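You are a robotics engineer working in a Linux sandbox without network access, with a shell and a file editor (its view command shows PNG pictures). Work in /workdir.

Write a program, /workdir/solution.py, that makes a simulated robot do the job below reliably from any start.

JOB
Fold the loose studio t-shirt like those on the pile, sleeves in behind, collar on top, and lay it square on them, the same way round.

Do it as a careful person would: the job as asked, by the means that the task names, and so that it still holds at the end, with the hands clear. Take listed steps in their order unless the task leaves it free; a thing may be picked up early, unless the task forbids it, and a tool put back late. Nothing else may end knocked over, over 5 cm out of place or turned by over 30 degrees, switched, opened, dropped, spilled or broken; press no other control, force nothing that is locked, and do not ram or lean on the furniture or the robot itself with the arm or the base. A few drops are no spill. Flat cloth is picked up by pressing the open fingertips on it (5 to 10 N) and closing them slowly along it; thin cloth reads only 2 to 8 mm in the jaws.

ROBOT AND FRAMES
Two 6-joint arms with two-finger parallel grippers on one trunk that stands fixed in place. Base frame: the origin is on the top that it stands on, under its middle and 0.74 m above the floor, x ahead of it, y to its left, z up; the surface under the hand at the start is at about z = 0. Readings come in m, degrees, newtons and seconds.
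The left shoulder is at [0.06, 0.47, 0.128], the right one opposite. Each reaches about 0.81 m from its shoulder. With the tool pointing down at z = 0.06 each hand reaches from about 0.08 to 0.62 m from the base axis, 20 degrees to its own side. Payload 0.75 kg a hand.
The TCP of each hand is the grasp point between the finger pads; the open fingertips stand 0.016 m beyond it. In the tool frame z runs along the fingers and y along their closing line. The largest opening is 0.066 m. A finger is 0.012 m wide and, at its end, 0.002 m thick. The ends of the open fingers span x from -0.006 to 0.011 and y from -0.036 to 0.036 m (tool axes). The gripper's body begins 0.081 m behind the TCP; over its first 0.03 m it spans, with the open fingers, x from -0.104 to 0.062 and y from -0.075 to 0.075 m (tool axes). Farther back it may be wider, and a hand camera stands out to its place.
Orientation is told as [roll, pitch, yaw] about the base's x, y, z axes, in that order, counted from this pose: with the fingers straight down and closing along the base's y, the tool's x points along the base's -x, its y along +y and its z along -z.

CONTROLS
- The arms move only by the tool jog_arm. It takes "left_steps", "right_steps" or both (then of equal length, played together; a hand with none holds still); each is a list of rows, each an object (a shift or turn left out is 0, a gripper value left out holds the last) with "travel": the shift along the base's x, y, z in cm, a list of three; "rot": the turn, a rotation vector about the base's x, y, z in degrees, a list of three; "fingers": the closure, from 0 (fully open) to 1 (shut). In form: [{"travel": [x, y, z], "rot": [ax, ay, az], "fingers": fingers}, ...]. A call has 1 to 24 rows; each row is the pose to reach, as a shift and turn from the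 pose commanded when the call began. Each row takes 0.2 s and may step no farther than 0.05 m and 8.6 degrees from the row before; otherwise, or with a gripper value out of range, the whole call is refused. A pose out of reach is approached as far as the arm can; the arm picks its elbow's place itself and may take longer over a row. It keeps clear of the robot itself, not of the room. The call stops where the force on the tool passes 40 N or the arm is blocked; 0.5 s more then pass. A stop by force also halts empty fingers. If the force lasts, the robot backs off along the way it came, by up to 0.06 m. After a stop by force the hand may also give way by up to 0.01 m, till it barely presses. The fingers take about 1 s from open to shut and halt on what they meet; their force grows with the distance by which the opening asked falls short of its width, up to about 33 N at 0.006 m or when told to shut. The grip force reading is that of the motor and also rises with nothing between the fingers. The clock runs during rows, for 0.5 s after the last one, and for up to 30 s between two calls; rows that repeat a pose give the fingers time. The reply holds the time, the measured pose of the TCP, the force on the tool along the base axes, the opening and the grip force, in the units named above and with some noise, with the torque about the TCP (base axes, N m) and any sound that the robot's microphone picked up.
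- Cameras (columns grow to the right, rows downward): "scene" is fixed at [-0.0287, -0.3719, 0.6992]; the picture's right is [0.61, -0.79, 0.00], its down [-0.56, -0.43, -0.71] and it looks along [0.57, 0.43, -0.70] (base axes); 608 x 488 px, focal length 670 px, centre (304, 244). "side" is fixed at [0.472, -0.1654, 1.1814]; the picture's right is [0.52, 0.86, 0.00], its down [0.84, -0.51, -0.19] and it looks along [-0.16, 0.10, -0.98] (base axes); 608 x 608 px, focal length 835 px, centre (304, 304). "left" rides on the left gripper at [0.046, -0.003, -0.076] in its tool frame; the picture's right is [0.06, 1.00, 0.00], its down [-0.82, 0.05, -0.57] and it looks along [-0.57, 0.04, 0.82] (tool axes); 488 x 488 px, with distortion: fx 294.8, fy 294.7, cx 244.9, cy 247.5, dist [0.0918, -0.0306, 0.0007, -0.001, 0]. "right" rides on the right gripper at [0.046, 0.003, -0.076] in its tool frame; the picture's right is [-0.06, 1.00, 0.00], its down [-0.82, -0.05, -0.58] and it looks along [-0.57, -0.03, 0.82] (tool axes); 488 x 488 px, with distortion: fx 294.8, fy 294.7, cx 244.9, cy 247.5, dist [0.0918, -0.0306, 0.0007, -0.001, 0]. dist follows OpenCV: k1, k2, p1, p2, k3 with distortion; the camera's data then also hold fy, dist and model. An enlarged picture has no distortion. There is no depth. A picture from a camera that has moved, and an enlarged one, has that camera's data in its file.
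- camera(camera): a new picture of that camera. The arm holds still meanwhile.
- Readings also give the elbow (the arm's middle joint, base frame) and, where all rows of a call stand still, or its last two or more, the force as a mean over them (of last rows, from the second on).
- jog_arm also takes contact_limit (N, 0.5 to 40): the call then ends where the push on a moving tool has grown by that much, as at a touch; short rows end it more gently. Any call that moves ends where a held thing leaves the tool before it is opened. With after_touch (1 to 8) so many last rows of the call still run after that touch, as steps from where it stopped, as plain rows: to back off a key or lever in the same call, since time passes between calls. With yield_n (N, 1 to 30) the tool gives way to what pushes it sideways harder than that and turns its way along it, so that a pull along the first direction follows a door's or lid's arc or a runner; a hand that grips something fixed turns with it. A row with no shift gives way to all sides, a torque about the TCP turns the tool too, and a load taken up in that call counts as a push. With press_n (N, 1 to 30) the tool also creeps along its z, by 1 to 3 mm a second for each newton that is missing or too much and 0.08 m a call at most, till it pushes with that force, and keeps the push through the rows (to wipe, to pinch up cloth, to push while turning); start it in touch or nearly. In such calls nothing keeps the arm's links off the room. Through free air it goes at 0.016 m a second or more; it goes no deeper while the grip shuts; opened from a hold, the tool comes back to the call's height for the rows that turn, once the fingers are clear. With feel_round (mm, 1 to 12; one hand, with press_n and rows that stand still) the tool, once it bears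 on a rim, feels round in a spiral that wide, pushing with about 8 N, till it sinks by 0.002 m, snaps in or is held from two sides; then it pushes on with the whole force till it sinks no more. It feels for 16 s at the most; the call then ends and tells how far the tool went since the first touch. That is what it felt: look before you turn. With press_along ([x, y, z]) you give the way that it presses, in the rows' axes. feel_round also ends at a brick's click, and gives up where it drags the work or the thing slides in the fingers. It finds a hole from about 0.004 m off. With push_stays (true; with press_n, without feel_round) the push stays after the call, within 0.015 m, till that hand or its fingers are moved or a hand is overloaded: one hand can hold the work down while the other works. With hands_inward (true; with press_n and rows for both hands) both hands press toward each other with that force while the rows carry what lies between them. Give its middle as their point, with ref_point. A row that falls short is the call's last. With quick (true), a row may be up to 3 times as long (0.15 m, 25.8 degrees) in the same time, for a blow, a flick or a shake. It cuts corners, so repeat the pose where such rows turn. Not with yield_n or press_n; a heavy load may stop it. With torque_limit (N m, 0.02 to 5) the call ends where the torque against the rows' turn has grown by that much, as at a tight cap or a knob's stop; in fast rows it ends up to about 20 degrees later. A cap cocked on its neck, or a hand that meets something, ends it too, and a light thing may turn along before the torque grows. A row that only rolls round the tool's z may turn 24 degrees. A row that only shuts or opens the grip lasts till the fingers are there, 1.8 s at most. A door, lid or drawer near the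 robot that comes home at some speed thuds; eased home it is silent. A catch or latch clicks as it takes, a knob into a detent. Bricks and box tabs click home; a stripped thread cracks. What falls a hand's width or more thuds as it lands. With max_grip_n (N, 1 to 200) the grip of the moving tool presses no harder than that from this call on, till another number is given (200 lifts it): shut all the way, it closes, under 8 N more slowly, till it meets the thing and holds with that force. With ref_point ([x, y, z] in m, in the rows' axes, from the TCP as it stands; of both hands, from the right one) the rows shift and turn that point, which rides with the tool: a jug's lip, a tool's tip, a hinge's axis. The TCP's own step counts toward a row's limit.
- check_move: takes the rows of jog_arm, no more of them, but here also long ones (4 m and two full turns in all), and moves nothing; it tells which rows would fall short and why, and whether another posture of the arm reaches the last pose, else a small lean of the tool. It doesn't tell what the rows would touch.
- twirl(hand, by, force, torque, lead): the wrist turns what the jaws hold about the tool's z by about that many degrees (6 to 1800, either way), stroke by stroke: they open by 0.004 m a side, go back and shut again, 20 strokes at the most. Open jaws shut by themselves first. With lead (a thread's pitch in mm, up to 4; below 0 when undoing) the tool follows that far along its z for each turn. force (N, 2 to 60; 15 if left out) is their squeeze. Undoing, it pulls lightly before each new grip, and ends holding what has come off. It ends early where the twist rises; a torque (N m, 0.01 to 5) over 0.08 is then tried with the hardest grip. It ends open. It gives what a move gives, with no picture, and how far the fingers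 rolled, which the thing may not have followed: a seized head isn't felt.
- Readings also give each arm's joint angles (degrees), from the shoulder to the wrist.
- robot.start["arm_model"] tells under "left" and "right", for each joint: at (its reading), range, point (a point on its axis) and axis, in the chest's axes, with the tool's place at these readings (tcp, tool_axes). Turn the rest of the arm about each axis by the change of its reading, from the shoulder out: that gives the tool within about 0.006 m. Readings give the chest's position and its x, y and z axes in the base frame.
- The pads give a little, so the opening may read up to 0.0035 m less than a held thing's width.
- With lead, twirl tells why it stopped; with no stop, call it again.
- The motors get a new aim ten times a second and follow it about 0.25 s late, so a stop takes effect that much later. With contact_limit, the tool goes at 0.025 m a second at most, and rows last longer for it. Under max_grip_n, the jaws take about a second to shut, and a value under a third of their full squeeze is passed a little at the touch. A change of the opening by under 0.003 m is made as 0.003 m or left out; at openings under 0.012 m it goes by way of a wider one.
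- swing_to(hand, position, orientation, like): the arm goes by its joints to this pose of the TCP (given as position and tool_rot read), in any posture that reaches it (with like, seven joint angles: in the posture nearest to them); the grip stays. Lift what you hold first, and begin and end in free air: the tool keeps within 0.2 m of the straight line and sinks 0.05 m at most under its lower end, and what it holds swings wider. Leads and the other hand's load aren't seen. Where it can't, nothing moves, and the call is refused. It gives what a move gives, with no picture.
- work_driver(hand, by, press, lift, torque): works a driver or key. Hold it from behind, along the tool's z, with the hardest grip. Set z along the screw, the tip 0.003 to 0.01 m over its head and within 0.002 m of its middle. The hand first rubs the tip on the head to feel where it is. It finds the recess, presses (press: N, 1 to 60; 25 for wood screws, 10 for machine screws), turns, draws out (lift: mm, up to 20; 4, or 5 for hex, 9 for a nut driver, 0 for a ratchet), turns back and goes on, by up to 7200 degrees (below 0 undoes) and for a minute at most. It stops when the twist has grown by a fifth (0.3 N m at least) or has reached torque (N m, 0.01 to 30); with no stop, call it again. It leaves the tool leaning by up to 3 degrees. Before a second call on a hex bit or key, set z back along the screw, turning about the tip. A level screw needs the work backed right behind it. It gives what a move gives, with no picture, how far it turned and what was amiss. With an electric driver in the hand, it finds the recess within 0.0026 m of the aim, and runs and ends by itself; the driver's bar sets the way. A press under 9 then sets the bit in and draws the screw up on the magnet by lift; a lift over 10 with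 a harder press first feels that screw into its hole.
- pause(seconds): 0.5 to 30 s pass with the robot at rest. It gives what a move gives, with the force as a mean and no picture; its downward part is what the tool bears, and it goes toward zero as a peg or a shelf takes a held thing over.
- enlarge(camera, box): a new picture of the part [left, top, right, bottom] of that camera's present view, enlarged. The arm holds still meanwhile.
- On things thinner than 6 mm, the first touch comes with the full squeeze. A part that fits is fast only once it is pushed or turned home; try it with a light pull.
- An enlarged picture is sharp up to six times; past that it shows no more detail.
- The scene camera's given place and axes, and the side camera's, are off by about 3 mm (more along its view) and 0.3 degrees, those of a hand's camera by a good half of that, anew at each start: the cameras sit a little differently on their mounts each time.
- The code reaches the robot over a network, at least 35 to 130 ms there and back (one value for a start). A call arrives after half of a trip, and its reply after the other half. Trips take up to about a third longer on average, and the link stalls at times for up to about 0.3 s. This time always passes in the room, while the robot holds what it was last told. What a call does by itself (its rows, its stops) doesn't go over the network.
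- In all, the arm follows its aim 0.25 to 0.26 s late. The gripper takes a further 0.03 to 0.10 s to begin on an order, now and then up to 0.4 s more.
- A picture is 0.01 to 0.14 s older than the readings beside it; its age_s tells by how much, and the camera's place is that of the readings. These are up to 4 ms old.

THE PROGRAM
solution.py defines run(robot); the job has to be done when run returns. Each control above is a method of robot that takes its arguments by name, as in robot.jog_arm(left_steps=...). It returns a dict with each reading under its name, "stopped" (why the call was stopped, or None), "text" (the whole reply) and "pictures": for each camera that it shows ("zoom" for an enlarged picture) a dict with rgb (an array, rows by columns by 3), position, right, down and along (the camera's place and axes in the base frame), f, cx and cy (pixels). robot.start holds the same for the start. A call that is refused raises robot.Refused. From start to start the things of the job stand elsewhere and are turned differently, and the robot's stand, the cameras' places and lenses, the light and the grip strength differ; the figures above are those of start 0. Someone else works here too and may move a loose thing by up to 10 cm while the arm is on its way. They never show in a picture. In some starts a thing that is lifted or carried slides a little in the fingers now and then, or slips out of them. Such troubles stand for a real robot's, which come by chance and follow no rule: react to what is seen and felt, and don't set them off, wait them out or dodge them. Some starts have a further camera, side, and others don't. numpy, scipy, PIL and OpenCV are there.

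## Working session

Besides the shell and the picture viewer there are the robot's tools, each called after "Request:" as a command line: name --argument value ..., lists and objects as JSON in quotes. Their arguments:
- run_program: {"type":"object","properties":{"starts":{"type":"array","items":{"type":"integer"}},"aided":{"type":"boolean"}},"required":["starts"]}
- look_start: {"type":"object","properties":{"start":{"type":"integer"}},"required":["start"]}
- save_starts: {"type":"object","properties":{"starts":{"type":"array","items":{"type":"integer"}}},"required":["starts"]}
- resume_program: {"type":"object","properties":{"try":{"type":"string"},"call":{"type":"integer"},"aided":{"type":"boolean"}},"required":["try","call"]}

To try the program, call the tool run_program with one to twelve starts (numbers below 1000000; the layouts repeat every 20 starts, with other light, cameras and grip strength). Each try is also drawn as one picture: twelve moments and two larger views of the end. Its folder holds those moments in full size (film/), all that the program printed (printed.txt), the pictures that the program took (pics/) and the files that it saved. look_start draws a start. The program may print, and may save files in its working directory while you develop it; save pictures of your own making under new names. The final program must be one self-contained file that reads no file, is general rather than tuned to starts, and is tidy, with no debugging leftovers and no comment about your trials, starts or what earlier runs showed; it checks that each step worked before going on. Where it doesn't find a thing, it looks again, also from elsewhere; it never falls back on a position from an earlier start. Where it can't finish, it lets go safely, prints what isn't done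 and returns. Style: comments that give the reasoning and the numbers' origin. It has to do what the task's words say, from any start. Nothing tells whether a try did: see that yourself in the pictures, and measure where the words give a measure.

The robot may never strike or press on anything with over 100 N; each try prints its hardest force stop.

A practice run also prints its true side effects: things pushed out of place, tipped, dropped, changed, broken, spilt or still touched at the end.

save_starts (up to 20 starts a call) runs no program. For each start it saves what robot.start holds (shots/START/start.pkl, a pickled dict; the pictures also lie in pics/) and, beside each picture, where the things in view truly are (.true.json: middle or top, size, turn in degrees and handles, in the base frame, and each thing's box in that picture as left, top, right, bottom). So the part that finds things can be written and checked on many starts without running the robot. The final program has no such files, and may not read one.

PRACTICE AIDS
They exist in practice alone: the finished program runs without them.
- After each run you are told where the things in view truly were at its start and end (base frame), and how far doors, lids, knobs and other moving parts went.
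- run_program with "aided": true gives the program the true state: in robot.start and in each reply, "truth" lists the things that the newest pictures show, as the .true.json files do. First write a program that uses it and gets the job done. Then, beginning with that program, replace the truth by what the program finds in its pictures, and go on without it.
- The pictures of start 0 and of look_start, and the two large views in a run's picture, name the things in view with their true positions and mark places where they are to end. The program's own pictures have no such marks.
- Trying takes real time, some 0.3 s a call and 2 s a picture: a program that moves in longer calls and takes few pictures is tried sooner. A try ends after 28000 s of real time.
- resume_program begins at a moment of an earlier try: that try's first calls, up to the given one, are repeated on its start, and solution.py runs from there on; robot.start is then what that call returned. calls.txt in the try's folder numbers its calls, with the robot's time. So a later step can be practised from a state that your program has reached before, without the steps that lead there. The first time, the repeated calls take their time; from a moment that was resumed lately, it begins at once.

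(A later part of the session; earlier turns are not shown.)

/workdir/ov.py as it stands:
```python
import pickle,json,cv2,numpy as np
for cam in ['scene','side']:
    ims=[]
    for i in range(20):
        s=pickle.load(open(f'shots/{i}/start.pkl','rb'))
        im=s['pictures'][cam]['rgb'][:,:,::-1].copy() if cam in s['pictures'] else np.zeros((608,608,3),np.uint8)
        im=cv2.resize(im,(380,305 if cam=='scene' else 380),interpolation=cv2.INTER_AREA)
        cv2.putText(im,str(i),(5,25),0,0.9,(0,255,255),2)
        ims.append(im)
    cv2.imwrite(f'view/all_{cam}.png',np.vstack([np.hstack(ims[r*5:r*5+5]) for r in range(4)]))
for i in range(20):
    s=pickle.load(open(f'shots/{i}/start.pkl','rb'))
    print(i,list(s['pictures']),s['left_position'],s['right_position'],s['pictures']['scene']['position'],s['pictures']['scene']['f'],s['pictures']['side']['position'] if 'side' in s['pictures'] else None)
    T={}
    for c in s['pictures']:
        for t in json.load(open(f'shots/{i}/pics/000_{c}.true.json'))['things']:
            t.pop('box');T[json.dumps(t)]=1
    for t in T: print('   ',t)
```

```bash
cd /workdir/dev; cp final_030.py ../solution.py; cat h0.py m1.py
```

```text
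"""Folds the loose t-shirt like those on the pile and lays it square on them.

The shirt lies face up and has to end face up, so every fold goes underneath:
1. Both hands pinch the left fold line and lift the shirt. Its right side, hanging lowest, is laid
   face down, the body is drawn back over it, and the left side is dragged under: a strip remains.
2. The strip is lifted by its middle and laid down with the collar half on top of the hem half.
3. The left hand tows this packet onto the pile, centres it if need be, and pats it flat.
Each step begins by finding the shirt in the shape that the step before must have left.

Lengths are in m and angles in degrees. A garment's "along" points to its collar, its "across" to the left of that.
"""
import cv2
import numpy as np
from scipy import ndimage, optimize
from scipy.spatial.transform import Rotation

HANDS = ('left', 'right')
SIDE = {'left': 1, 'right': -1}
UP = np.array([0.0, 0.0, 1.0])


class Trouble(Exception):
    """A step went wrong; the text says how."""


class Again(Trouble):
    """A step went wrong in a way that another attempt may mend."""


# ---------------------------------------------------------------- geometry


def unit(a):
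    return a / np.linalg.norm(a)


def axes(heading):
    """Level unit vectors along a heading (degrees from base x) and to its left."""
    c, s = np.cos(np.radians(heading)), np.sin(np.radians(heading))
    return np.array([c, s, 0.0]), np.array([-s, c, 0.0])


def heading_of(a):
    return np.degrees(np.arctan2(a[1], a[0]))


def wrap(angle):
    return (angle + 180) % 360 - 180


def turn(vector):
    """Rotation matrix of a rotation vector in degrees."""
    return cv2.Rodrigues(np.radians(np.asarray(vector, float)))[0]


def turn_between(a, b):
    """Rotation vector (degrees, base axes) that takes orientation a to b."""
    return Rotation.from_matrix(b @ a.T).as_rotvec(degrees=True)


FINGERS_DOWN = np.diag([-1.0, 1.0, -1.0])


def tool(heading, lean=0.0):
    """Tool that closes across the heading, its fingers leaning along it."""
    return turn(-lean * axes(heading)[1]) @ turn(heading * UP) @ FINGERS_DOWN


def between(start, goal, step):
    """Even steps from start to goal ({hand: (position, rot)}), none over step (m) or a row's turn."""
    spins = {h: turn_between(start[h][1], goal[h][1]) for h in goal}
    count = max(max(np.linalg.norm(goal[h][0] - start[h][0]) / step, np.linalg.norm(spins[h]) / 8.3) for h in goal)
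    count = max(1, int(np.ceil(count)))
    for k in np.arange(1, count + 1) / count:
        yield {h: (start[h][0] + k * (goal[h][0] - start[h][0]), turn(k * spins[h]) @ start[h][1]) for h in goal}


# -------------------------------------------------------------------- arms

TIP = 0.016        # fingertips beyond the TCP
OPEN = 0.066       # widest opening
EMPTY = 0.0012     # jaws that read less hold no cloth


class Arm:
    """Kinematics of one arm, and where its soft joints come to rest."""

    # Measured on this type of arm: a joint trails its command by so many degrees in the direction of
    # travel (friction), and sags by so many degrees for each metre of the levers named in trail().
    FRICTION = np.array([0.14, 1.07, 0.32, 0.2, 0.1, 0.0])
    SAG = (-5.2, 6.6, -1.2, 4.3)

    def __init__(self, model, chest):
        self.joints = [j for j, a in enumerate(model['axis']) if np.any(a)]
        self.zero = np.array(model['at'])[self.joints]
        self.axis = [unit(np.array(model['axis'][j])) for j in self.joints]
        self.point = np.array(model['point'])[self.joints] + chest
        self.tcp = np.array(model['tcp']) + chest
        self.axes = np.array(model['tool_axes']).T
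        self.shoulder, elbow, wrist = self.point[[1, 2, 4]]
        self.upper, self.fore, self.hand = (
            np.linalg.norm(d) for d in (elbow - self.shoulder, wrist - elbow, self.tcp - wrist))

    def chain(self, q):
        """TCP, tool axes and the joints' points and axes at joint angles q."""
        rot, shift, points, dirs = np.eye(3), np.zeros(3), [], []
        for axis, point, angle in zip(self.axis, self.point, q - self.zero):
            points.append(rot @ point + shift)
            dirs.append(rot @ axis)
            step = turn(axis * angle)
            shift, rot = rot @ (point - step @ point) + shift, rot @ step
        return rot @ self.tcp + shift, rot @ self.axes, np.array(points), np.array(dirs)

    def misread(self, q, bias):
        """(spin, shift) that take places on the hand as read to the true ones, the joints being off by bias."""
        read, true = self.chain(q), self.chain(q + bias)
        spin = true[1] @ read[1].T
        return spin, true[0] - spin @ read[0]

    def follow(self, q, tcp, rot):
        """Joint angles for a pose near that of q (damped Newton steps)."""
        for _ in range(3):
            p, r, points, dirs = self.chain(q)
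            jac = np.hstack([np.cross(dirs, p - points), dirs]).T
            miss = np.r_[tcp - p, np.radians(turn_between(r, rot))]
            q = q + np.degrees(np.linalg.solve(jac.T @ jac + 1e-4 * np.eye(6), jac.T @ miss))
        return q

    def trail(self, q, drift):
        """Command minus resting place of the TCP; drift is each joint's last direction (-1 to 1)."""
        p, _, points, dirs = self.chain(q)

        def lever(joint, load):
            return np.cross(load - points[joint], UP) @ dirs[joint]
        angles = self.FRICTION * drift
        angles[1] += self.SAG[0] * lever(1, points[2]) + self.SAG[1] * lever(1, points[4])
        angles[2] += self.SAG[2] * lever(2, points[4])
        angles[4] += self.SAG[3] * lever(4, p)
        return np.radians(angles) @ np.cross(dirs, p - points)

    def slack(self, tip, rot):
        """How far (about m) a fingertip pose lies inside the comfortable reach; below 0 it is outside."""
        wrist = tip - (TIP + self.hand) * rot[:, 2] - self.shoulder
        dist, out = np.linalg.norm(wrist), np.hypot(*wrist[:2])
        spare = self.upper + self.fore - 0.026 - dist      # keep the elbow off its stretched pose
        if spare < -0.02 or dist < 0.1:
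            return min(spare, dist - 0.2)
        rise = np.arctan2(wrist[2], out) + np.arccos(
            (self.upper ** 2 + dist ** 2 - self.fore ** 2) / (2 * self.upper * dist))
        elbow = self.upper * np.r_[np.cos(rise) * wrist[:2] / out, np.sin(rise)]
        bend = np.degrees(np.arccos(np.clip(unit(wrist - elbow) @ rot[:, 2], -1, 1)))
        # The wrist bends to 126 degrees and the upper arm sinks to about 10 above level. It must not
        # lean back past upright either: a wall may stand right behind the shoulder.
        return min(spare, (115 - bend) * 0.003, (np.degrees(rise) - 13) * 0.005, (92 - np.degrees(rise)) * 0.004)

    def eased(self, tip, rot):
        """rot, leaned from or toward the shoulder as little as the reach needs."""
        across = axes(heading_of(tip - self.shoulder))[1]
        tries = []
        for lean in sorted(range(-40, 71, 2), key=abs):
            tries.append(turn(-lean * across) @ rot)
            if self.slack(tip, tries[-1]) >= 0:
                return tries[-1]
        return max(tries, key=lambda r: self.slack(tip, r))

    def grip(self, tip, heading):
        """(heading, lean) of a tool in reach of tip whose fingertips both meet the top, near (heading, 0)."""
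        def cost(choice):
            rot = tool(*choice)
            slack = min(self.slack(tip + z * UP, rot) for z in (0, 0.03))
            wrist = tip - (TIP + self.hand) * rot[:, 2]
            cramped = max(0, 0.17 - np.hypot(*wrist[:2]))       # by the trunk
            sprawl = max(0, choice[1] - 32)                     # the forearm would come near the other hand
            return 2 * abs(choice[0] - heading) + abs(choice[1]) + 20 * sprawl + 1e4 * max(0, -slack) + 1e3 * cramped
        return min(((heading + s, l) for s in range(-60, 61, 5) for l in range(-12, 45, 4)), key=cost)

    def lookout(self, target, distance):
        """Fingertip pose from which the hand's camera sees target, as nearly from above as can be."""
        def pose(choice):
            heading = heading_of(target - self.shoulder) + choice[0]
            rot = tool(heading, choice[1])
            # The part of the picture that the fingers leave free lies about 16 degrees ahead of them.
            sight = turn(-16 * axes(heading)[1]) @ rot[:, 2]
            return target - distance * sight - rot @ [0.046, 0, -0.076 - TIP], rot

        def cost(choice):
            tip, rot = pose(choice)
            trunk = min(np.hypot(*p[:2]) for p in (tip, tip + rot @ [0.06, 0, -0.12]))
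            cramped = max(0, 0.005 - self.slack(tip, rot)) + max(0, 0.17 - trunk)
            return abs(choice[1] + 16) + 0.1 * abs(choice[0]) + 1e4 * cramped
        swings = np.sign(self.shoulder[1]) * np.arange(-30, 91, 15)      # toward the working heading, straight ahead
        return pose(min(((s, l) for s in swings for l in range(-25, 41, 5)), key=cost))


class Hands:
    """Moves the fingertips through given poses, making up for the joints' softness and bias."""

    def __init__(self, robot):
        self.robot, self.reading = robot, robot.start
        chest = np.array(robot.start['chest position'])
        self.arm = {h: Arm(robot.start['arm_model'][h], chest) for h in HANDS}
        self.bias = {h: np.zeros(6) for h in HANDS}        # true minus read joint angles
        self.sent = {h: self.read(h) for h in HANDS}       # the commanded pose
        self.drift = {h: np.zeros(6) for h in HANDS}
        self.offset = {}                                   # what Arm.trail leaves unexplained
        self.holding = set()
        self.learn(HANDS)

    def read(self, hand):
        rot = Rotation.from_euler('xyz', self.reading[hand + '_tool_rot'], degrees=True).as_matrix()
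        return np.array(self.reading[hand + '_position'], float), rot @ FINGERS_DOWN

    def angles(self, hand):
        return np.array(self.reading[hand + '_joint angles'], float)[self.arm[hand].joints]

    def width(self, hand):
        return self.reading[hand + '_grip_width']

    def pose(self, hand):
        """True place of the TCP, and the tool's axes as commanded."""
        spin, shift = self.arm[hand].misread(self.angles(hand), self.bias[hand])
        return spin @ self.read(hand)[0] + shift, spin @ self.sent[hand][1]

    def tip(self, hand):
        tcp, rot = self.pose(hand)
        return tcp + TIP * rot[:, 2], rot

    def learn(self, hands):
        for h in hands:
            self.offset[h] = self.sent[h][0] - self.read(h)[0] - self.arm[h].trail(self.angles(h), self.drift[h])

    def send(self, rows, **options):
        """Run rows, each {hand: (tcp, rot, opening or None)} as read. Gives how many of them ran."""
        hands = list(rows[0])
        for first in range(0, len(rows), 24):
            part = rows[first:first + 24]
            steps = {h + '_steps': [
                {'travel': ((p - self.sent[h][0]) * 100).tolist(), 'rot': turn_between(self.sent[h][1], r).tolist(),
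                 **({} if gap is None else {'fingers': float(np.clip(1 - gap / OPEN, 0, 1))})}
                for p, r, gap in (row[h] for row in part)] for h in hands}
            self.reading = self.robot.jog_arm(**steps, **options)
            if self.reading['stopped'] or 'out of reach' in self.reading['text']:
                for h in hands:
                    self.sent[h], self.offset[h] = self.read(h), np.zeros(3)
                return first + int(np.argmin(
                    [sum(np.linalg.norm(row[h][0] - self.sent[h][0]) for h in hands) for row in part]))
            self.sent.update({h: part[-1][h][:2] for h in hands})
        return len(rows)

    def plan(self, ways, step, gap):
        """Rows through ways, and for each row the number of the way that it leads to."""
        now = {h: self.tip(h) for h in ways[0]}
        q = {h: self.arm[h].follow(self.angles(h), *self.pose(h)) for h in now}
        last = {h: self.sent[h] for h in now}
        rows, leads_to = [], []
        for number, way in enumerate(ways):
            goal = {h: (tip, self.arm[h].eased(tip, rot)) for h, (tip, rot) in way.items()}
            for poses in between(now, goal, step):
                aim = {}
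                for h, (tip, rot) in poses.items():
                    arm = self.arm[h]
                    r = arm.eased(tip, rot)
                    p = tip - TIP * r[:, 2]
                    before, q[h] = q[h], arm.follow(q[h], p, r)
                    self.drift[h] = np.clip(self.drift[h] + (q[h] - before) / 0.3, -1, 1)
                    spin, shift = arm.misread(q[h] - self.bias[h], self.bias[h])
                    aim[h] = (spin.T @ (p - shift) + arm.trail(q[h], self.drift[h]) + self.offset[h], spin.T @ r)
                for row in between(last, aim, 0.049):
                    rows.append({h: (*row[h], gap) for h in row})
                    leads_to.append(number)
                last = aim
            now = goal
        return rows, leads_to

    def move(self, *ways, step=0.03, gap=None, free=True):
        """Go through ways, each {hand: (fingertip, rot)}, in rows of about step (m).

        free says that the hands end in free air, so that their miss can be learned from.
        """
        for _ in range(3):
            rows, leads_to = self.plan(ways, step, gap)
            ran = self.send(rows)
            for h in self.holding:
                if self.width(h) < EMPTY:
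                    raise Again(f'the cloth slipped from the {h} hand')
            if ran == len(rows):
                if free:
                    self.learn(ways[0])
                return
            if 'force' in (self.reading['stopped'] or ''):
                raise Trouble('a hand met something')
            ways = ways[leads_to[ran]:]
            if len(ways) == 1 and all(np.linalg.norm(self.tip(h)[0] - p) < 0.012 for h, (p, _) in ways[0].items()):
                return
        raise Trouble('a pose is out of reach')

    def fingers(self, hands, *gaps, **options):
        self.send([{h: (*self.sent[h], gap) for h in hands} for gap in gaps], **options)

    def pinch(self, grips, gap):
        """From above grips, press the open fingertips on the cloth and close them along it."""
        self.move({h: (p + 0.04 * UP, r) for h, (p, r) in grips.items()}, step=0.04, gap=gap)
        self.move({h: (p + 0.012 * UP, r) for h, (p, r) in grips.items()}, free=False)
        press = dict(press_n=8, press_along=[0, 0, -1])
        self.fingers(grips, *[gap] * 5, **press)
        self.fingers(grips, *np.arange(gap - 0.006, 0.012, -0.006), 0, **press)
        self.fingers(grips, 0)
        self.learn(grips)
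        return min(self.width(h) for h in grips)
```

```bash
cd /workdir/dev; cat p1.py; diff j1.py j2.py; cat dbg1.py; cat hm.py
```

```text
# ---------------------------------------------------------------- pictures


class Shape:
    """Outline of a garment, symmetric about its length.

    half: its left half as (along, across) in mm about its middle, the collar ahead;
    levels: heights (m) at which its edge runs; give: share by which its size may differ.
    """

    def __init__(self, half, levels, give):
        corners = np.vstack([half, (np.array(half) * [1, -1])[::-1]])
        self.size, self.levels, self.give = np.ptp(corners, axis=0) / 1000, levels, give
        mask = np.zeros((1000, 1000), np.uint8)
        cv2.fillPoly(mask, [np.round((corners[:, ::-1] + 500) * 16).astype(np.int32)], 1, shift=4)
        depth = ndimage.distance_transform_edt
        self.field = np.where(mask, 1 - depth(mask), depth(1 - mask)) / 1000


# Measured in pictures from above. The strip is the flat shirt with its sides folded away.
COLLAR = [(187.5, 63.5), (199.5, 50), (191.5, 39.5), (185.5, 14.5), (185.5, 0)]
FLAT = Shape([(-199.5, 0), (-199.5, 150), (30.5, 151), (32.5, 155), (18.5, 187), (99.5, 238), (113.5, 221.5),
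              (154.5, 144.5)] + COLLAR, [0.002], 0.003)
STRIP = Shape([(-199.5, 0), (-199.5, 83), (178, 83)] + COLLAR, [0.003, 0.012], 0.1)
FOLDED = [(-93, 0), (-91, 60), (-83, 80), (-70, 83), (64, 87), (76, 78), (93, 50), (91, 0)]
PACKET = Shape(FOLDED, [0.007, 0.02], 0.15)
PILE = Shape(FOLDED, [0.008, 0.02, 0.032], 0.01)
PILE_TOP = 0.041   # two shirts of 0.02 m
STACK = Shape(FOLDED, PILE.levels + [PILE_TOP + z for z in PACKET.levels], 0.01)


class Piece:
    """A shape laid on the top: its middle, the heading of its collar, and its size."""

    def __init__(self, shape, values):
        self.shape, self.values = shape, np.array(values, float)
        x, y, self.heading, self.length, self.width = values
        self.centre = np.array([x, y, 0.0])
        self.along, self.across = axes(self.heading)

    def at(self, along, across, z=0.0):
        return self.centre + along * self.along + across * self.across + z * UP

    def local(self, points):
        return (points - self.centre) @ np.array([self.along, self.across]).T

    def distance(self, points):
        """Of points from the outline; above 0 outside."""
        cells = self.local(points) * self.shape.size / [self.length, self.width] * 1000 + 500
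        return ndimage.map_coordinates(self.shape.field, cells.T, order=1, mode='nearest')

    def passing(self, place, rays):
        """How far outside the piece rays from place pass."""
        return np.min([self.distance(meet(place, rays, z)) for z in self.shape.levels], 0)


def meet(place, rays, z):
    """Where rays from place meet the level z."""
    return place + rays * ((z - place[2]) / np.minimum(rays[:, 2:], -0.01))


class View:
    """One picture: what is cloth in it, and rays (camera axes) to the cloth's edge and to its printed dots."""

    def __init__(self, camera, picture, angles):
        self.camera, self.angles = camera, angles
        self.place = np.array(picture['position'], float)
        self.axes = np.array([picture[k] for k in ('right', 'down', 'along')], float).T
        self.lens = np.array([[picture['f'], 0, picture['cx'] - 0.5],
                              [0, picture.get('fy', picture['f']), picture['cy'] - 0.5], [0, 0, 1]])
        self.dist = np.array(picture.get('dist', np.zeros(5)), float)
        smooth = cv2.GaussianBlur(picture['rgb'].astype(np.float32), (0, 0), 1.0)
        # White balance on the brightest third of the picture that is not cloth: the top and the walls.
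        light = np.where(smooth[..., 2] > 1.35 * smooth[..., 0], 0, smooth.sum(2))
        colour = smooth / np.median(smooth[light >= np.percentile(light[light > 0], 60)], axis=0)
        red, blue = colour[..., 0], colour[..., 2]
        # Relative to that white the cloth has red 0.4 and blue 0.85; the robot stays under 0.4 in all.
        cloth = (blue - red > 0.16) & (blue > 1.35 * red)
        dark = (colour.max(2) < 0.42) & (blue - red < 0.1)
        hidden = ndimage.binary_dilation(dark, np.ones((9, 9)), border_value=1)
        patches = cv2.findContours(cloth.astype(np.uint8), cv2.RETR_EXTERNAL, cv2.CHAIN_APPROX_NONE)[0]
        patches = [c for c in patches if cv2.contourArea(c) > 150]
        filled = cv2.drawContours(np.zeros(cloth.shape, np.uint8), patches, -1, 1, -1)
        self.evidence = np.where(hidden, 0, 2.0 * filled - 1)      # 1 cloth, -1 bare, 0 not seen
        edge = np.vstack([np.zeros((0, 2), int)] + [c[::6, 0] for c in patches])
        self.edge = self.rays(edge[~hidden[edge[:, 1], edge[:, 0]]])
        self.dots = self.rays(np.argwhere((filled > 0) & ~hidden & (red > blue) & (red > 0.5))[:, ::-1])

    def rays(self, pixels):
        flat = cv2.undistortPoints(pixels[:, None].astype(float), self.lens, self.dist)[:, 0] if len(pixels) else pixels
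        return np.c_[flat, np.ones(len(flat))]

    def sample(self, points):
        """The evidence at points given in the camera's axes."""
        ahead = points[:, 2] > 0.7 * np.hypot(points[:, 0], points[:, 1])    # the lens model holds no wider
        values = np.zeros(len(points))
        if ahead.any():
            pixels = cv2.projectPoints(points[ahead], np.zeros(3), np.zeros(3), self.lens, self.dist)[0][:, 0]
            values[ahead] = ndimage.map_coordinates(self.evidence, pixels.T[::-1], order=0)
        return values


def grid(x_range, y_range, cell):
    x, y = np.meshgrid(np.arange(*x_range, cell), np.arange(*y_range, cell), indexing='ij')
    return np.stack([x, y, 0 * x], -1)


class Eyes:
    """Finds garments in pictures, and from the flat shirt's outline how far off the cameras are."""

    # Spread of a camera's errors: turn (degrees) and shift (m) on its mount, then the joints' bias.
    FIXED = np.array([0.3] * 3 + [0.003] * 3)
    CARRIED = np.array([0.2] * 3 + [0.002] * 3 + [1.2, 1.2, 2.0, 3.5, 2.5, 3.5])
    PLAY = 0.4     # degrees by which a hand's camera differs from one posture to the next

    def __init__(self, robot, hands):
        self.robot, self.hands = robot, hands
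        self.spread = {c: self.CARRIED if c in HANDS else self.FIXED for c in robot.start['pictures']}
        self.error = {c: 0 * s for c, s in self.spread.items()}
        self.fixed = [c for c in self.spread if c not in HANDS]
        self.rest = {h: hands.angles(h) for h in HANDS}

    def view(self, camera, reply):
        return View(camera, reply['pictures'][camera], self.hands.angles(camera) if camera in HANDS else None)

    def look(self, *cameras):
        return [self.view(c, self.robot.camera(camera=c)) for c in cameras]

    def stand(self, view, error=None):
        """True place and axes of a view's camera."""
        error = self.error[view.camera] if error is None else error
        place, frame = view.place + view.axes @ error[3:6], view.axes @ turn(error[:3])
        if view.camera in HANDS:
            spin, shift = self.hands.arm[view.camera].misread(view.angles, error[6:])
            place, frame = spin @ place + shift, spin @ frame
        return place, frame

    def misses(self, view, pieces, error=None):
        """For each of the pieces, how far outside it the edge seen in a view runs."""
        place, frame = self.stand(view, error)
        return np.array([p.passing(place, view.edge @ frame.T) for p in pieces])

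    def search(self, shape, views, headings, others=()):
        """The place that suits shape best anywhere on the top, or None if none shows a quarter of it."""
        cell, reach = 0.006, shape.size.max() * 0.6 + 0.03
        top = grid((-0.3, 1.0), (-0.8, 0.8), cell)
        points = top.reshape(-1, 3)
        seen = np.zeros(len(points))
        for view in views:
            place, frame = self.stand(view)
            seen += view.sample((points + shape.levels[-1] * UP - place) @ frame)
        for other in others:
            seen[other.distance(points) < 0.01] = 0
        seen = np.sign(seen).reshape(top.shape[:2]).astype(np.float32)
        patch = grid((-reach, reach), (-reach, reach), cell)
        best, found = 0.25, None
        for heading in headings:
            # Cloth counts for it inside the outline, and against it in a rim of 0.025 m around.
            d = Piece(shape, [0, 0, heading, *shape.size]).distance(patch.reshape(-1, 3)).reshape(patch.shape[:2])
            weights = ((d < 0) * 1.0 - ((d >= 0) & (d < 0.025))).astype(np.float32)
            scores = cv2.matchTemplate(seen, weights, cv2.TM_CCORR) / np.abs(weights).sum()
            if scores.max() > best:
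                corner = top[np.unravel_index(scores.argmax(), scores.shape)]
                best, found = scores.max(), Piece(shape, [*(corner[:2] + reach), heading, *shape.size])
        return found

    def fit(self, views, pieces, others=(), cameras=(), doubt=(0.05, 0.05, 20)):
        """pieces, moved so that they give the edges seen; the cameras named are set right too.

        Edges nearer to one of the others are left out. doubt is how far off the pieces' x, y and heading may be.
        """
        own = [self.misses(v, [*pieces, *others]).argmin(0) < len(pieces) for v in views]
        spread = [np.r_[doubt, p.shape.give * p.shape.size] for p in pieces]
        spread += [self.spread[c] for c in cameras]
        spread += [np.full(2, self.PLAY if v.camera in HANDS else 0) for v in views]
        cuts = np.cumsum([len(s) for s in spread])

        def unpack(x):
            parts = iter(np.split(x * np.concatenate(spread), cuts))
            moved = [Piece(p.shape, p.values + next(parts)) for p in pieces]
            errors = {**self.error, **{c: next(parts) for c in cameras}}
            return moved, errors, [np.r_[errors[v.camera][:2] + next(parts), errors[v.camera][2:]] for v in views]

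        def residuals(x, scale):
            moved, errors, per_view = unpack(x)
            d = np.concatenate([self.misses(v, moved, e).min(0)[mine] for v, e, mine in zip(views, per_view, own)])
            # The joints' biases largely cancel at the TCP, which is off by some 0.005 m only.
            tips = [self.hands.arm[h].chain(q + errors[h][6:])[0] - self.hands.arm[h].chain(q)[0]
                    for h, q in self.rest.items() if h in cameras]
            # An edge is good to about 0.003 m; what lies much farther off than scale is something else.
            return np.r_[d / np.sqrt(1 + (d / scale) ** 2) / 0.003, np.ravel(tips) / 0.005, x]
        x = np.concatenate([np.zeros(5 * len(pieces))] + [self.error[c] / self.spread[c] for c in cameras]
                           + [np.zeros(2 * len(views))])
        for scale in (0.03, 0.008):
            # The unknowns are shifted from zero so that the solver's relative steps have a useful size.
            x = optimize.least_squares(lambda y: residuals(y - 100, scale), x + 100, diff_step=1e-4,
                                       ftol=1e-4, max_nfev=30).x - 100
        pieces, self.error, _ = unpack(x)
        self.hands.bias = {h: self.error[h][6:] for h in HANDS}
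        return pieces

    def printed(self, views, piece):
        """Middle of the printed dots on piece, from its own middle (base axes), or None if none show."""
        points = []
        for view in views:
            place, frame = self.stand(view)
            points.append(meet(place, view.dots @ frame.T, piece.shape.levels[-1]))
        points = np.vstack(points)
        points = points[piece.distance(points) < 0]
        return points.mean(0) - piece.centre if len(points) > 10 else None

    def outline(self, views, piece, others=(), rim=0.06):
        """The edge seen within rim of piece, as (along, across) from its middle."""
        points = []
        for view in views:
            place, frame = self.stand(view)
            d = self.misses(view, [piece, *others])
            rays = view.edge[(d.argmin(0) == 0) & (d[0] < rim)] @ frame.T
            # A ray grazes the piece at the level where it comes nearest to it.
            spots = np.array([meet(place, rays, z) for z in piece.shape.levels])
            points.append(spots[np.argmin([piece.distance(s) for s in spots], 0), np.arange(len(rays))])
        return piece.local(np.vstack(points))

    def aim(self, view, piece):
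        """First guess at a wrist's bias: the one that lays the view's outline best on piece."""
        def cost(error):
            return np.minimum(np.abs(self.misses(view, [piece], error)), 0.04).sum()
        steps = range(-8, 9, 2)
        self.error[view.camera] = min((np.r_[np.zeros(9), a, b, c] for a in steps for b in steps for c in (-5, 0, 5)),
                                      key=cost)

    def agreement(self, views, piece, others=(), unseen=0):
        """Share of the outline seen around piece that runs within 0.012 m of it; unseen if too little shows."""
        d = np.hstack([self.misses(v, [piece, *others]) for v in views])
        own = d[0][(d.argmin(0) == 0) & (d[0] < 0.1)]
        return np.mean(np.abs(own) < 0.012) if len(own) > 15 else unseen

    def find(self, shape, views, headings, others=()):
        piece = self.search(shape, views, headings, others)
        return piece and self.fit(views, [piece], others)[0]

17c17
< PINS = {'left': (-0.1835, 0.075), 'right': (0.1585, 0.068)}
---
> PINS = {'left': (-0.1835, 0.075), 'right': (0.1585, 0.069)}
26,27c26,27
<     'right': [(0.06, 0.297), (-0.034, 0.217), (-0.095, 0.168), (-0.132, 0.14), (-0.1, 0.137),
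<               (-0.061, 0.116), (-0.026, 0.098), (0.008, 0.07), (0.038, 0.041), (0.063, 0.016)]}
---
>     'right': [(0.06, 0.297), (-0.034, 0.217), (-0.096, 0.167), (-0.135, 0.137), (-0.104, 0.134),
>               (-0.065, 0.114), (-0.03, 0.097), (0.003, 0.069), (0.032, 0.04), (0.057, 0.016)]}
253c253
<         ahead = strip.length / 2 - 0.191 + shift
---
>         ahead = strip.length / 2 - X['half'] + shift
272,274c272,278
<         hands.move(held(0.07, 0.14, share=0.5), held(0.2, 0.215))
<         hands.move(held(0.1, 0.192), held(0.028, 0.15, 6), held(-0.025, 0.095, 12), held(-0.06, 0.042, 12),
<                    step=0.049, free=False)
---
>         up = [held(0.07, 0.14, share=0.5), held(0.2, X['top'])]
>         down = [held(*p) for p in X['down']]
>         if X['one']:
>             hands.move(*up, *down, step=X['step'], free=False)
>         else:
>             hands.move(*up)
>             hands.move(*down, step=X['step'], free=False)
308c312,317
<         self.let_go(0.05, held(-0.02, 0.07), held(-0.02, 0.12))
---
>         if X['rel']:
>             hands.holding = set()
>             hands.move(held(-0.012, 0.064), held(-0.03, 0.068), step=0.009, gap=OPEN, free=False)
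>             self.let_go(OPEN, held(-0.045, 0.075), held(-0.045, 0.12))
>         else:
>             self.let_go(0.05, held(-0.02, 0.07), held(-0.02, 0.12))


# ===== practice only =====
import pickle, time
np.set_printoptions(precision=4, suppress=True, linewidth=200)
LOG = open('log.txt', 'w'); DUMP = []; TR = {}
def log(*a): print(*a, file=LOG, flush=True)
def say(*a): print(*a); log(*a)
def mm(*a): return np.round(1000 * np.hstack(a)).astype(int)
def wrapm(cls, name, after):
    f = getattr(cls, name)
    def g(self, *a, **k):
        r = f(self, *a, **k); after(self, r, *a, **k); return r
    setattr(cls, name, g)
def _send(b, r, rows, **o):
    n = [l for l in b.reading['text'].split('\n') if not l.startswith(('left_', 'right_', 'chest', 'clock', 'left joints', 'right joints', 'stops so far', 'hardest press', 'stopped in'))]
    if b.reading['stopped'] or (n and not o): say('NOTE %.1f' % b.reading['clock'], str(b.reading['stopped'])[:80], str(n)[:150])
def _move(b, r, *ways, **k):
    log('t=%.1f' % b.reading['clock'], *[f"{h} {mm(p)} err={mm(b.tip(h)[0] - p)} w={b.width(h)} q={b.angles(h).round()}" for h, (p, _) in ways[-1].items()])
def _view(e, v, camera, reply):
    for t in reply.get('truth', []):
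        if 'own_corners' in t: TR['shirt'] = t
        elif t.get('size', [0])[0] == 0.18 and t['centre'][2] > 0.02: TR['pile'] = t
    import sys
    f = sys._getframe(); tag = None
    while f and not tag:
        n = f.f_code.co_name
        if n in ('find_shirt', 'find_pile', 'take', 'stack_outline'): tag = {'stack_outline': 'inspect'}.get(n, n)
        if n == 'find_fold': tag = 'strip' if f.f_locals['laid'].shape is STRIP else 'packet'
        f = f.f_back
    DUMP.append(dict(tag=tag, camera=camera, angles=v.angles, clock=e.hands.reading['clock'], error=dict(e.error), truth=reply.get('truth'), pic={k: x for k, x in reply['pictures'][camera].items() if k != 'rgb'}))
    pickle.dump(DUMP, open('dump.pkl', 'wb'))
def tpile():
    t = TR['pile']; return Piece(PILE, [*t['centre'][:2], (t['yaw'] + 180) % 180 - 90, 0.199, 0.18])
def rel(p, q): return np.array([(np.array(q) - p.centre) @ p.along, (np.array(q) - p.centre) @ p.across])
def tshirt(p):
    if 'shirt' not in TR: return ''
    T = TR['shirt']; return 'top %d box %s own %s neck %s' % (1000 * T['top_z'], ''.join(str(mm(rel(p, q))) for q in T['corners']), ''.join(str(mm(rel(p, q))) for q in T['own_corners']), mm(rel(p, T['neck'])))
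def desc(p): return '(%d %d) %.1f L %d W %d' % (*mm(p.centre[:2]), p.heading, *mm(p.length, p.width))
def dpile(p): return '' if 'pile' not in TR else 'err %s %.1f' % (mm(rel(tpile(), p.centre)), p.heading - tpile().heading)
wrapm(Hands, 'send', _send); wrapm(Hands, 'move', _move); wrapm(Eyes, 'view', _view)
wrapm(Hands, 'pinch', lambda b, r, g, *a: (say('pinch', *[b.width(h) for h in g]), log('   tips', *[mm(b.tip(h)[0] - g[h][0]) for h in g])))
_ag = Eyes.agreement
wrapm(Eyes, 'agreement', lambda e, r, v, p, *a, **k: log('agree %.2f' % r, [(x.camera, round(float(_ag(e, [x], p, *a)), 2)) for x in v]))
wrapm(Job, 'find_shirt', lambda j, r: log('shirt', desc(r), tshirt(r), *[j.hands.bias[h].round(1) for h in HANDS]))
wrapm(Job, 'find_pile', lambda j, r, s: (log('pile', desc(j.pile), dpile(j.pile)), TR.update(p0=j.pile, t0='pile' in TR and tpile())))
wrapm(Job, 'find_fold', lambda j, r, *a: (say('S' if r[0].shape is STRIP else 'P', *mm(r[0].length, r[0].width)), log('   ', desc(r[0]), tshirt(r[0]))))
def _inspect(j, r, *a):
    say('seen', mm(r[:, 0].min(), r[:, 0].max(), r[:, 1].max(), r[:, 1].min()))
    if 'pile' in TR:
        log('    pile', dpile(j.pile), 'truly moved', mm(rel(TR['t0'], tpile().centre)), '%.0f' % (tpile().heading - TR['t0'].heading), 'in true pile frame:', tshirt(tpile()))
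wrapm(Job, 'stack_outline', _inspect)
wrapm(Arm, 'grip', lambda a, r, tip, heading: log('grip', mm(tip), round(r[0] - heading), r[1]))
LAY = np.array([(0.431, -0.164), (0.427, -0.1), (0.302, -0.11), (0.431, -0.099), (0.379, -0.144), (0.42, -0.084), (0.32, -0.099), (0.412, -0.194), (0.369, -0.095), (0.426, -0.149), (0.42, -0.146), (0.427, -0.15), (0.37, -0.194), (0.398, -0.153), (0.392, -0.082), (0.349, -0.095), (0.35, -0.132), (0.423, -0.089), (0.457, -0.147), (0.433, -0.141)])
def layout(robot):
    T = [t for t in robot.start.get('truth', []) if 'own_corners' in t]
    return int(np.argmin(np.linalg.norm(LAY - T[0]['centre'][:2], axis=1))) if T else -1
def vary(k): pass
_run = run
def run(robot):
    import traceback
    try: import os, re; vary(int((re.findall(r'start(\d+)', os.getcwd()) or [0])[0])); _run(robot)
    except Exception: t = traceback.format_exc(); log(t); print('CRASH', t[-250:])
# half-fold measures from the logs: hem slack, sleeve tips, thickness
import re,sys,glob,numpy as np
R={}
for run in sys.argv[1:]:
  for f in sorted(glob.glob(f'/workdir/runs/{run}_start*/log.txt')):
    L=open(f).read().split('\n'); st=f.split('start')[1].split('/')[0]; v=L[0][:8]
    try:
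        iS=[i for i,l in enumerate(L) if l.startswith('S ')][0]; iP=[i for i,l in enumerate(L) if l.startswith('P ')][0]
    except IndexError: print(st,'incomplete'); continue
    own=lambda l:np.array(re.findall(r'-?\d+',l.split('own')[1]),int)
    s,p=own(L[iS+1]),own(L[iP+1]); top=int(re.search(r'top (\d+)',L[iP+1])[1]); LW=[int(x) for x in L[iP].split()[1:]]
    F=[l for l in L if 'in true pile frame' in l]; ft=int(re.search(r'top (\d+)',F[-1])[1]) if F else 0
    row=[*LW,p[8]-p[0],p[8]-p[2],s[8]-s[4],s[5],s[8]-s[6],s[7],p[8]-p[4],p[5]-p[9],p[8]-p[6],p[7]-p[9],top,ft]
    R.setdefault(run+v,[]).append((st,row))
print('          L   W  hemL hemR | strip Rtip  Ltip | packet Rtip  Ltip | top final')
for v,rows in R.items():
    if len(sys.argv)<3 or v.startswith(sys.argv[-1]):
        for st,r in rows: print(st.ljust(6),*['%4d'%x for x in r])
    print(v.ljust(6)[:6],*['%4d'%x for x in np.mean([r for _,r in rows],0)],' <- mean',len(rows))
```

```bash
cd /workdir/dev; python3 hm.py 031 032; cat ov.py | head -70; ls ../runs | tail -30
```

```text
          L   W  hemL hemR | strip Rtip  Ltip | packet Rtip  Ltip | top final
031E    192  173    7   14   89   53   77  -62   50    1   56  -50   41   76  <- mean 6
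031F    194  172   13   16   89   57   75  -63   54   12   58  -55   39   76  <- mean 6
1200    191  156   18    7   94   80   79  -57   76  101   44  -24   45   88
1202    193  190   15   21   89   63   77  -55   39   -5   46  -33   37   71
1206    194  175   23   30   88   59   76  -70   64   27   54  -55   41   80
1212    195  173   33   23   84   64   74  -59   69   53   32   -6   35   70
1213    194  166    4   22   87   60   79  -62   49   19   62  -68   36   73
1214    198  159   36   19   91   64   74  -69   62   34   45  -49   35   76
032G    194  169   21   20   88   65   76  -62   59   38   47  -39   38   76  <- mean 6
1220    197  171   41   37   83   68   71  -66   60   38   29  -28   39   78
1222    196  184   21   41   91   52   75  -56   47  -18   42  -39   44   74
1226    198  188   23   37   93   44  109  -40   53  -20   53  -42   39   73
1232    195  169   18   22   84   56   77  -68   37   15   47  -61   34   68
1233    193  175    7   23   82   58   79  -65   52   -3   54  -58   39   72
1234    198  162   13    6   91   69   81  -43   48   36   77  -62   41   73
032R    196  174   20   27   87   57   82  -56   49    8   50  -48   39   73  <- mean 6
# ov.py RUN starts half spec... ; spec = cam:k:(x,y,z|P|R) using the run's calibrated camera
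import sys, os, importlib.util
from common import *
spec=importlib.util.spec_from_file_location('sol','/workdir/dev/_mp.py'); 
open('/workdir/dev/_mp.py','w').write(open('/workdir/dev/m1.py').read()+open('/workdir/dev/p1.py').read())
S=importlib.util.module_from_spec(spec); spec.loader.exec_module(S)
class Run:
    def __init__(s,pre,st):
        s.dir=f'/workdir/runs/{pre}_start{st}'; s.D=pickle.load(open(s.dir+'/dump.pkl','rb'))
        fs=[f for f in sorted(glob.glob(s.dir+'/pics/*.png')) if not os.path.basename(f).startswith('000')]
        for d,f in zip(s.D,fs): d['file']=f; assert d['camera'] in f
        class R: start=load(int(st)%20)[0]
        s.hands=S.Hands(R); s.eyes=S.Eyes(R,s.hands)
    def pick(s,cam,k):
        if k[0].isalpha():
            tag=k.rstrip('-0123456789'); k=k[len(tag):] or '0'
            return [d for d in s.D if d['camera']==cam and d.get('tag')==tag][int(k)]
        return [d for d in s.D if d['camera']==cam][int(k)]
    def view(s,d):
        p=loadpic(d['file']); s.eyes.error=dict(d['error']); return S.View(d['camera'],p,d['angles'])
    def pic(s,d):
        p=loadpic(d['file']); v=S.View.__new__(S.View); v.camera=d['camera']; v.angles=d['angles']; v.place=p['position']; v.axes=np.array([p[k] for k in ('right','down','along')]).T
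        pl,fr=s.eyes.stand(v,d['error'][d['camera']]); p.update(position=pl,right=fr[:,0],down=fr[:,1],along=fr[:,2]); return p
    def truth(s,d):
        sh=pl=None
        for e in s.D:
            for t in e['truth'] or []:
                if 'own_corners' in t: sh=t
                elif t.get('size',[0])[0]==0.18 and t['centre'][2]>0.02: pl=t
            if e is d: break
        return sh,pl
if __name__=='__main__':
  pre=sys.argv[1]; starts=sys.argv[2].split(','); half=float(sys.argv[3]); per=int(os.environ.get('PER',6)); n=int(os.environ.get('N',300)); blocks=[]
  RS={s:Run(pre,s) for s in starts}
  for b0 in range(0,len(starts),per):
    for sp in sys.argv[4:]:
      cam,k,where=sp.split(':'); row=[]
      for s in starts[b0:b0+per]:
        im=np.zeros((n,n,3),np.uint8)
        try:
            R=RS[s]; d=R.pick(cam,k); p=R.pic(d); yaw=0; sh,pl=R.truth(d)
            if where=='P':
                pl=pl or load(int(s)%20)[2][-1]; c=np.array(pl['centre'][:2]); z=0.055; yaw=(pl['yaw']+180)%180-90
            elif where!='R': c=np.array([float(x) for x in where.split(',')]); z=c[2]; c=c[:2]
            if where=='R': im=cv2.resize(p['rgb'][:,:,::-1],(n,n),interpolation=cv2.INTER_AREA)
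            else:
                t=np.radians(yaw); u=np.array([np.cos(t),np.sin(t)]); v=np.array([-u[1],u[0]])
                im=ortho(p,c,u,v,(-half,half),(-half,half),2*half/n,z)[:n,:n,::-1].copy()
            im=np.clip(im*(215/np.percentile(im,90)),0,255).astype(np.uint8)
            if where!='R':
                px=lambda q:(int(n/2-(np.array(q[:2])-c)@v*n/2/half),int(n/2-(np.array(q[:2])-c)@u*n/2/half))
                if where=='P': cv2.rectangle(im,px(c+0.0995*u+0.09*v),px(c-0.0995*u-0.09*v),(0,200,0),1)
                if sh:
                    for j,q in enumerate(sh['own_corners']): cv2.circle(im,px(q),3,[(0,0,255),(0,0,255),(0,255,255),(0,255,255)][j],1)
            var=open(R.dir+'/printed.txt').readline().strip()
            cv2.putText(im,s+' '+var[:12],(4,16),0,0.5,(0,0,255),1)
        except IndexError: pass
        row.append(im)
      while len(row)<per: row.append(row[0]*0)
      blocks.append(np.hstack(row))
  cv2.imwrite('/workdir/view/m.png',np.vstack(blocks))
030_start1018
030_start1019
030_start2020
030_start2022
030_start2026
030_start2028
031_start1102
031_start1106
031_start1109
031_start1112
031_start1113
031_start1114
031_start1122
031_start1126
031_start1129
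031_start1132
031_start1133
031_start1134
032_start1200
032_start1202
032_start1206
032_start1212
032_start1213
032_start1214
032_start1220
032_start1222
032_start1226
032_start1232
032_start1233
032_start1234
```

```bash
cd /workdir/dev; OMP_NUM_THREADS=1 python3 ov.py 032 1200,1202,1206,1212,1213,1214,1220,1222,1226,1232,1233,1234 0.15 right:packet0:0.34,-0.05,0.02 left:-1:P
```

```text
(no output)
```

View /workdir/view/m.png

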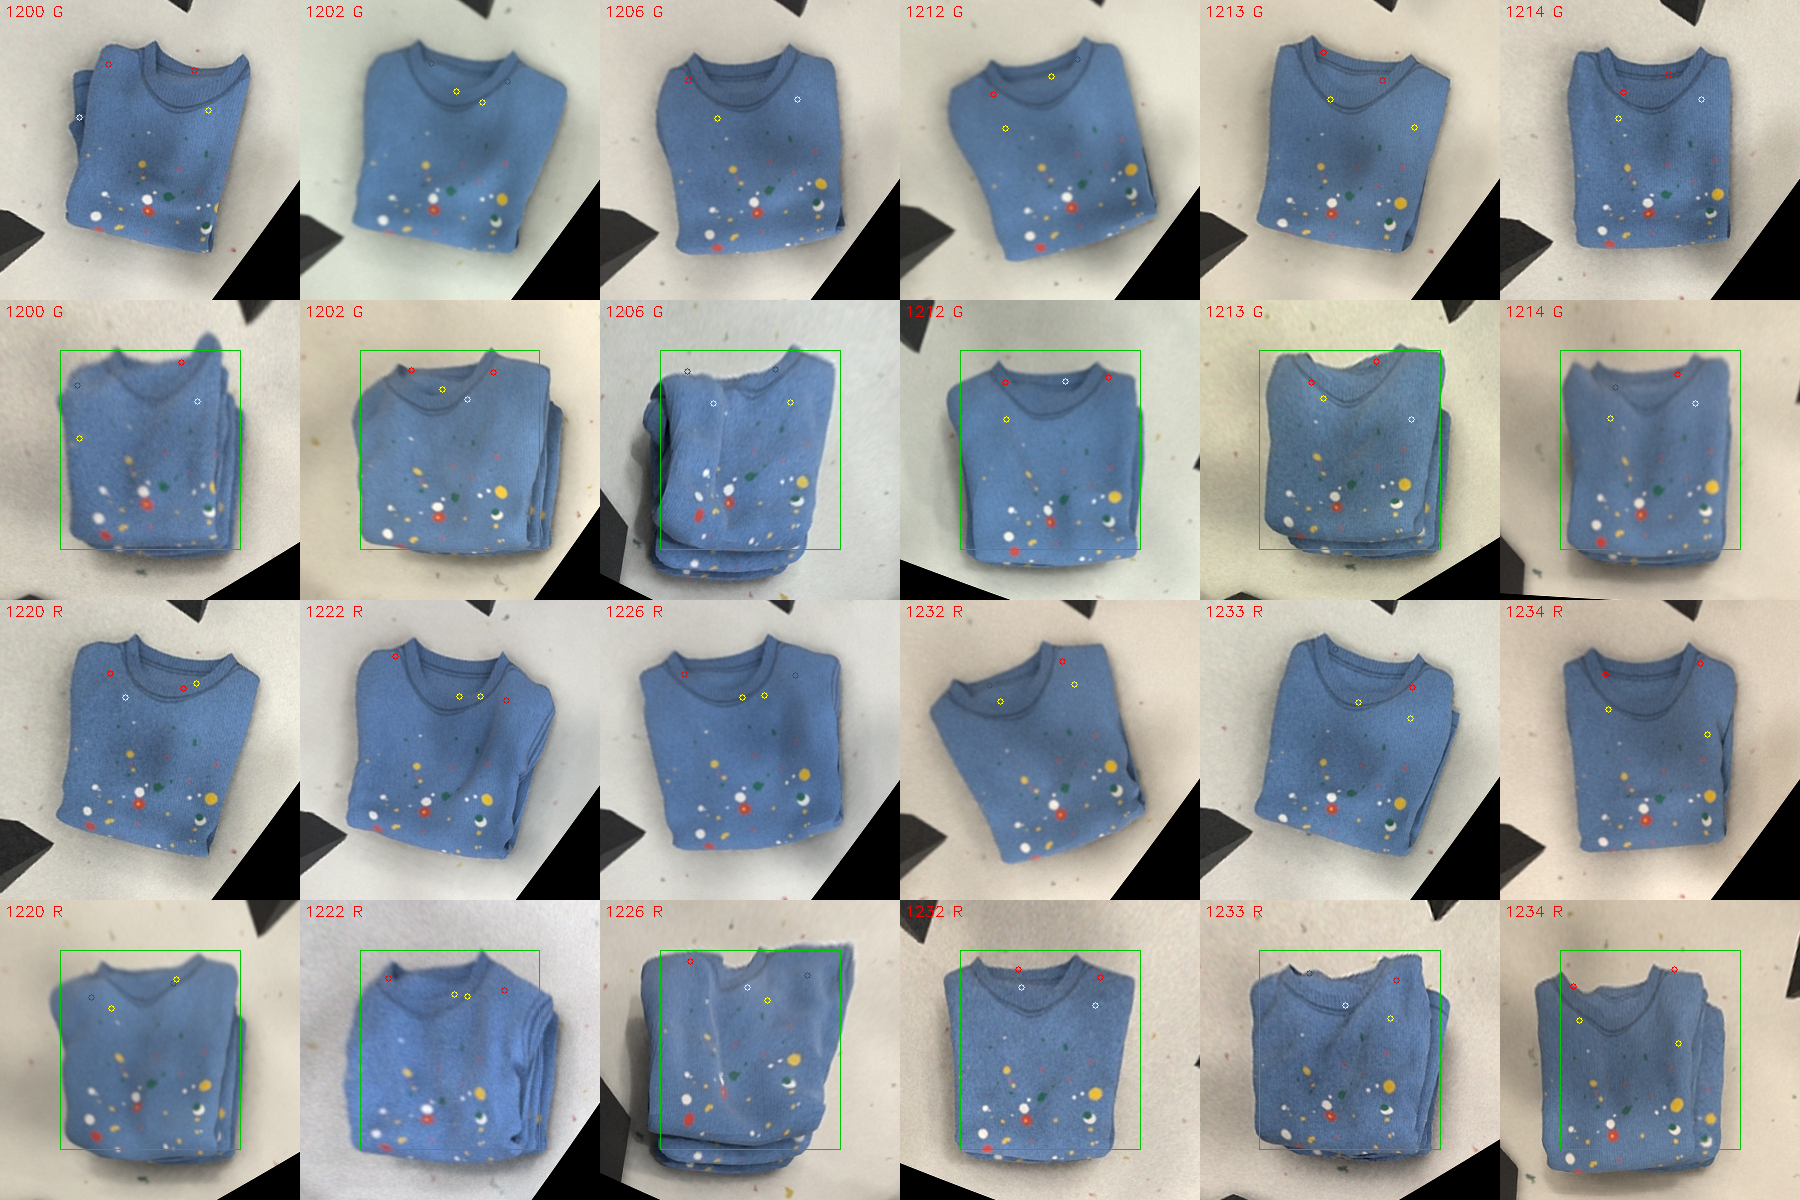

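```bash
cd /workdir/dev; head -40 ../runs/032_start1200/log.txt | cut -c1-260; ls -d ../runs/*/log.txt | cut -d/ -f3 | cut -d_ -f1 | sort | uniq -c
```

```text
G
t=2.5 left [254  85 334] err=[-1  1 -3] w=0.066 q=[ 63.   9.  56.   1. 101.   1.] right [ 300 -330  220] err=[1 2 1] w=0.066 q=[ 30. -12. 101.   1.  95. -10.]
t=4.8 left [320 240 220] err=[1 0 0] w=0.066 q=[41. -1. 90.  2. 92. -4.] right [ 301 -269  367] err=[ 1 -2 -3] w=0.066 q=[ 39.  -9.  70.   1. 109.  -1.]
agree 1.00 [('left', 1.0)]
agree 1.00 [('right', 1.0)]
agree 1.00 [('left', 1.0), ('right', 1.0), ('scene', 0.98), ('side', 1.0), ('left', 1.0)]
shirt (426 -166) 16.9 L 398 W 474 top 9 box [108 231][-198  152][-198 -149][ 107 -230] own [-198  152][-198 -149][ 107 -230][108 231] neck [187   0] [-0.4 -1.4  1.4  1.9 -0.8  1.8] [-0.1 -0.7  0.2 -0.6 -0.7  0.5]
t=8.7 left [290 250 320] err=[-4  0  1] w=0.066 q=[ 35.  -2.  73.  13. 113.  82.] right [ 300 -330  220] err=[-1  2 -2] w=0.066 q=[ 30. -12. 103.   2.  94. -10.]
t=10.0 left [239 247 320] err=[-1  1  0] w=0.066 q=[ 41.  -8.  80.  13. 112.  81.] right [ 300 -330  220] err=[ 0 -2 -2] w=0.066 q=[ 30. -12. 103.   2.  95. -11.]
agree 1.00 [('left', 1.0)]
pile (228 241) -21.4 L 185 W 171 err [-4  2] -0.4
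grip [ 228 -148    2] -50 28
grip [ 217 -110    2] -30 20
grip [213 -95   2] -20 16
grip [463  38   2] 0 16
grip [ 223 -102    2] 0 0
t=12.9 left [463  38 182] err=[ 3 -2  0] w=0.066 q=[ 53.  38.  44. -18.  80.  70.] right [ 223 -102  182] err=[4 0 3] w=0.066 q=[66. 10. 84.  1. 88. 48.]
t=14.1 left [463  38  77] err=[ 1 -4  1] w=0.036 q=[ 53.  46.  47. -18.  78.  70.] right [ 223 -102   77] err=[2 1 2] w=0.036 q=[66. 13. 99.  1. 68. 48.]
agree 0.94 [('scene', 1.0), ('side', 0.93)]
t=15.2 left [463  38  42] err=[-1  1  0] w=0.036 q=[ 53.  50.  46. -17.  79.  70.] right [ 223 -102   42] err=[-1  0 -1] w=0.036 q=[ 66.  16. 103.   1.  61.  49.]
t=16.0 left [463  38  14] err=[0 0 2] w=0.036 q=[ 53.  52.  48. -17.  75.  71.] right [ 223 -102   14] err=[-1  1  0] w=0.036 q=[ 66.  19. 105.   1.  57.  49.]
pinch 0.0034 0.0074
   tips [4 0 8] [0 1 5]
t=26.6 left [467  38  42] err=[-4  3 -9] w=0.0034 q=[ 53.  50.  47. -17.  78.  70.] right [ 223 -101   42] err=[-1  1 -1] w=0.0037 q=[ 66.  18. 101.   0.  64.  49.]
t=28.0 left [450  96   8] err=[ 0 -1  2] w=0.0034 q=[ 50.  40.  72. -19.  63.  72.] right [206 -44   8] err=[ 0 -1  0] w=0.0037 q=[71. 27. 93.  0. 61. 54.]
t=31.6 left [450  96 122] err=[ 0 -3  7] w=0.0403 q=[ 50.  37.  54. -17.  86.  65.] right [206 -44 122] err=[ 0 -1 -1] w=0.0397 q=[71. 21. 79.  0. 83. 54.]
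t=33.8 right [ 300 -330  220] err=[-5  1  0] w=0.0397 q=[ 30. -12. 102.   1.  97. -10.]
t=36.5 left [254  85 334] err=[-2  5  0] w=0.066 q=[ 63.  10.  54.  -1. 103.  -2.] right [ 300 -330  220] err=[ 3 -1  1] w=0.0657 q=[ 29. -12. 102.   1.  95. -11.]
t=38.7 left [320 240 220] err=[ 0 -1  0] w=0.066 q=[41. -0. 89. -1. 93. -6.] right [ 300 -216  367] err=[ 0 -3 -4] w=0.0657 q=[ 46.  -2.  63.   1. 110.  -1.]
agree 0.98 [('left', 0.98)]
agree 0.99 [('right', 0.99)]
agree 0.98 [('left', 0.98), ('right', 0.99), ('scene', 0.98), ('side', 0.99), ('left', 0.93)]
shirt (409 -102) 16.7 L 397 W 459 top 21 box [131 174][-198  139][-198 -145][ 108 -223] own [-198  139][-198 -145][ 108 -223][102 181] neck [185   7] [-0.4 -1.4  1.4  1.9 -0.8  1.8] [-0.1 -0.7  0.2 -0.6 -0.7  0.5]
grip [212 -82   2] 10 -8
grip [541  10   2] 10 32
t=42.1 left [213 -82 182] err=[ 3 -2 -1] w=0.066 q=[72. 37. 44.  6. 85. 96.] right [551 -29 182] err=[1 3 7] w=0.0657 q=[ 45.  41.  41. -10.  64.  20.]
t=43.3 left [213 -82  77] err=[ 1 -1 -2] w=0.0418 q=[72. 46. 46.  5. 84. 96.] right [539  10  77] err=[-1  1 -3] w=0.0418 q=[ 49.  50.  44. -13.  56.  26.]
agree 0.93 [('scene', 0.94), ('side', 0.93)]
t=44.4 left [213 -82  42] err=[0 0 2] w=0.0418 q=[72. 48. 47.  5. 82. 96.] right [539  10  42] err=[0 3 1] w=0.0418 q=[ 49.  54.  43. -13.  56.  26.]
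t=45.1 left [213 -82  14] err=[ 1  0 -2] w=0.0418 q=[72. 52. 46.  5. 81. 96.] right [539  10  14] err=[0 3 2] w=0.0418 q=[ 49.  54.  47. -14.  50.  28.]
     12 008
     12 009
      8 010
     12 011
     12 012
     12 013
     12 014
     10 015
      1 017
     12 020
     12 021
     12 022
     12 023
     12 024
     12 025
     12 026
     12 027
     12 028
     12 031
     12 032
```

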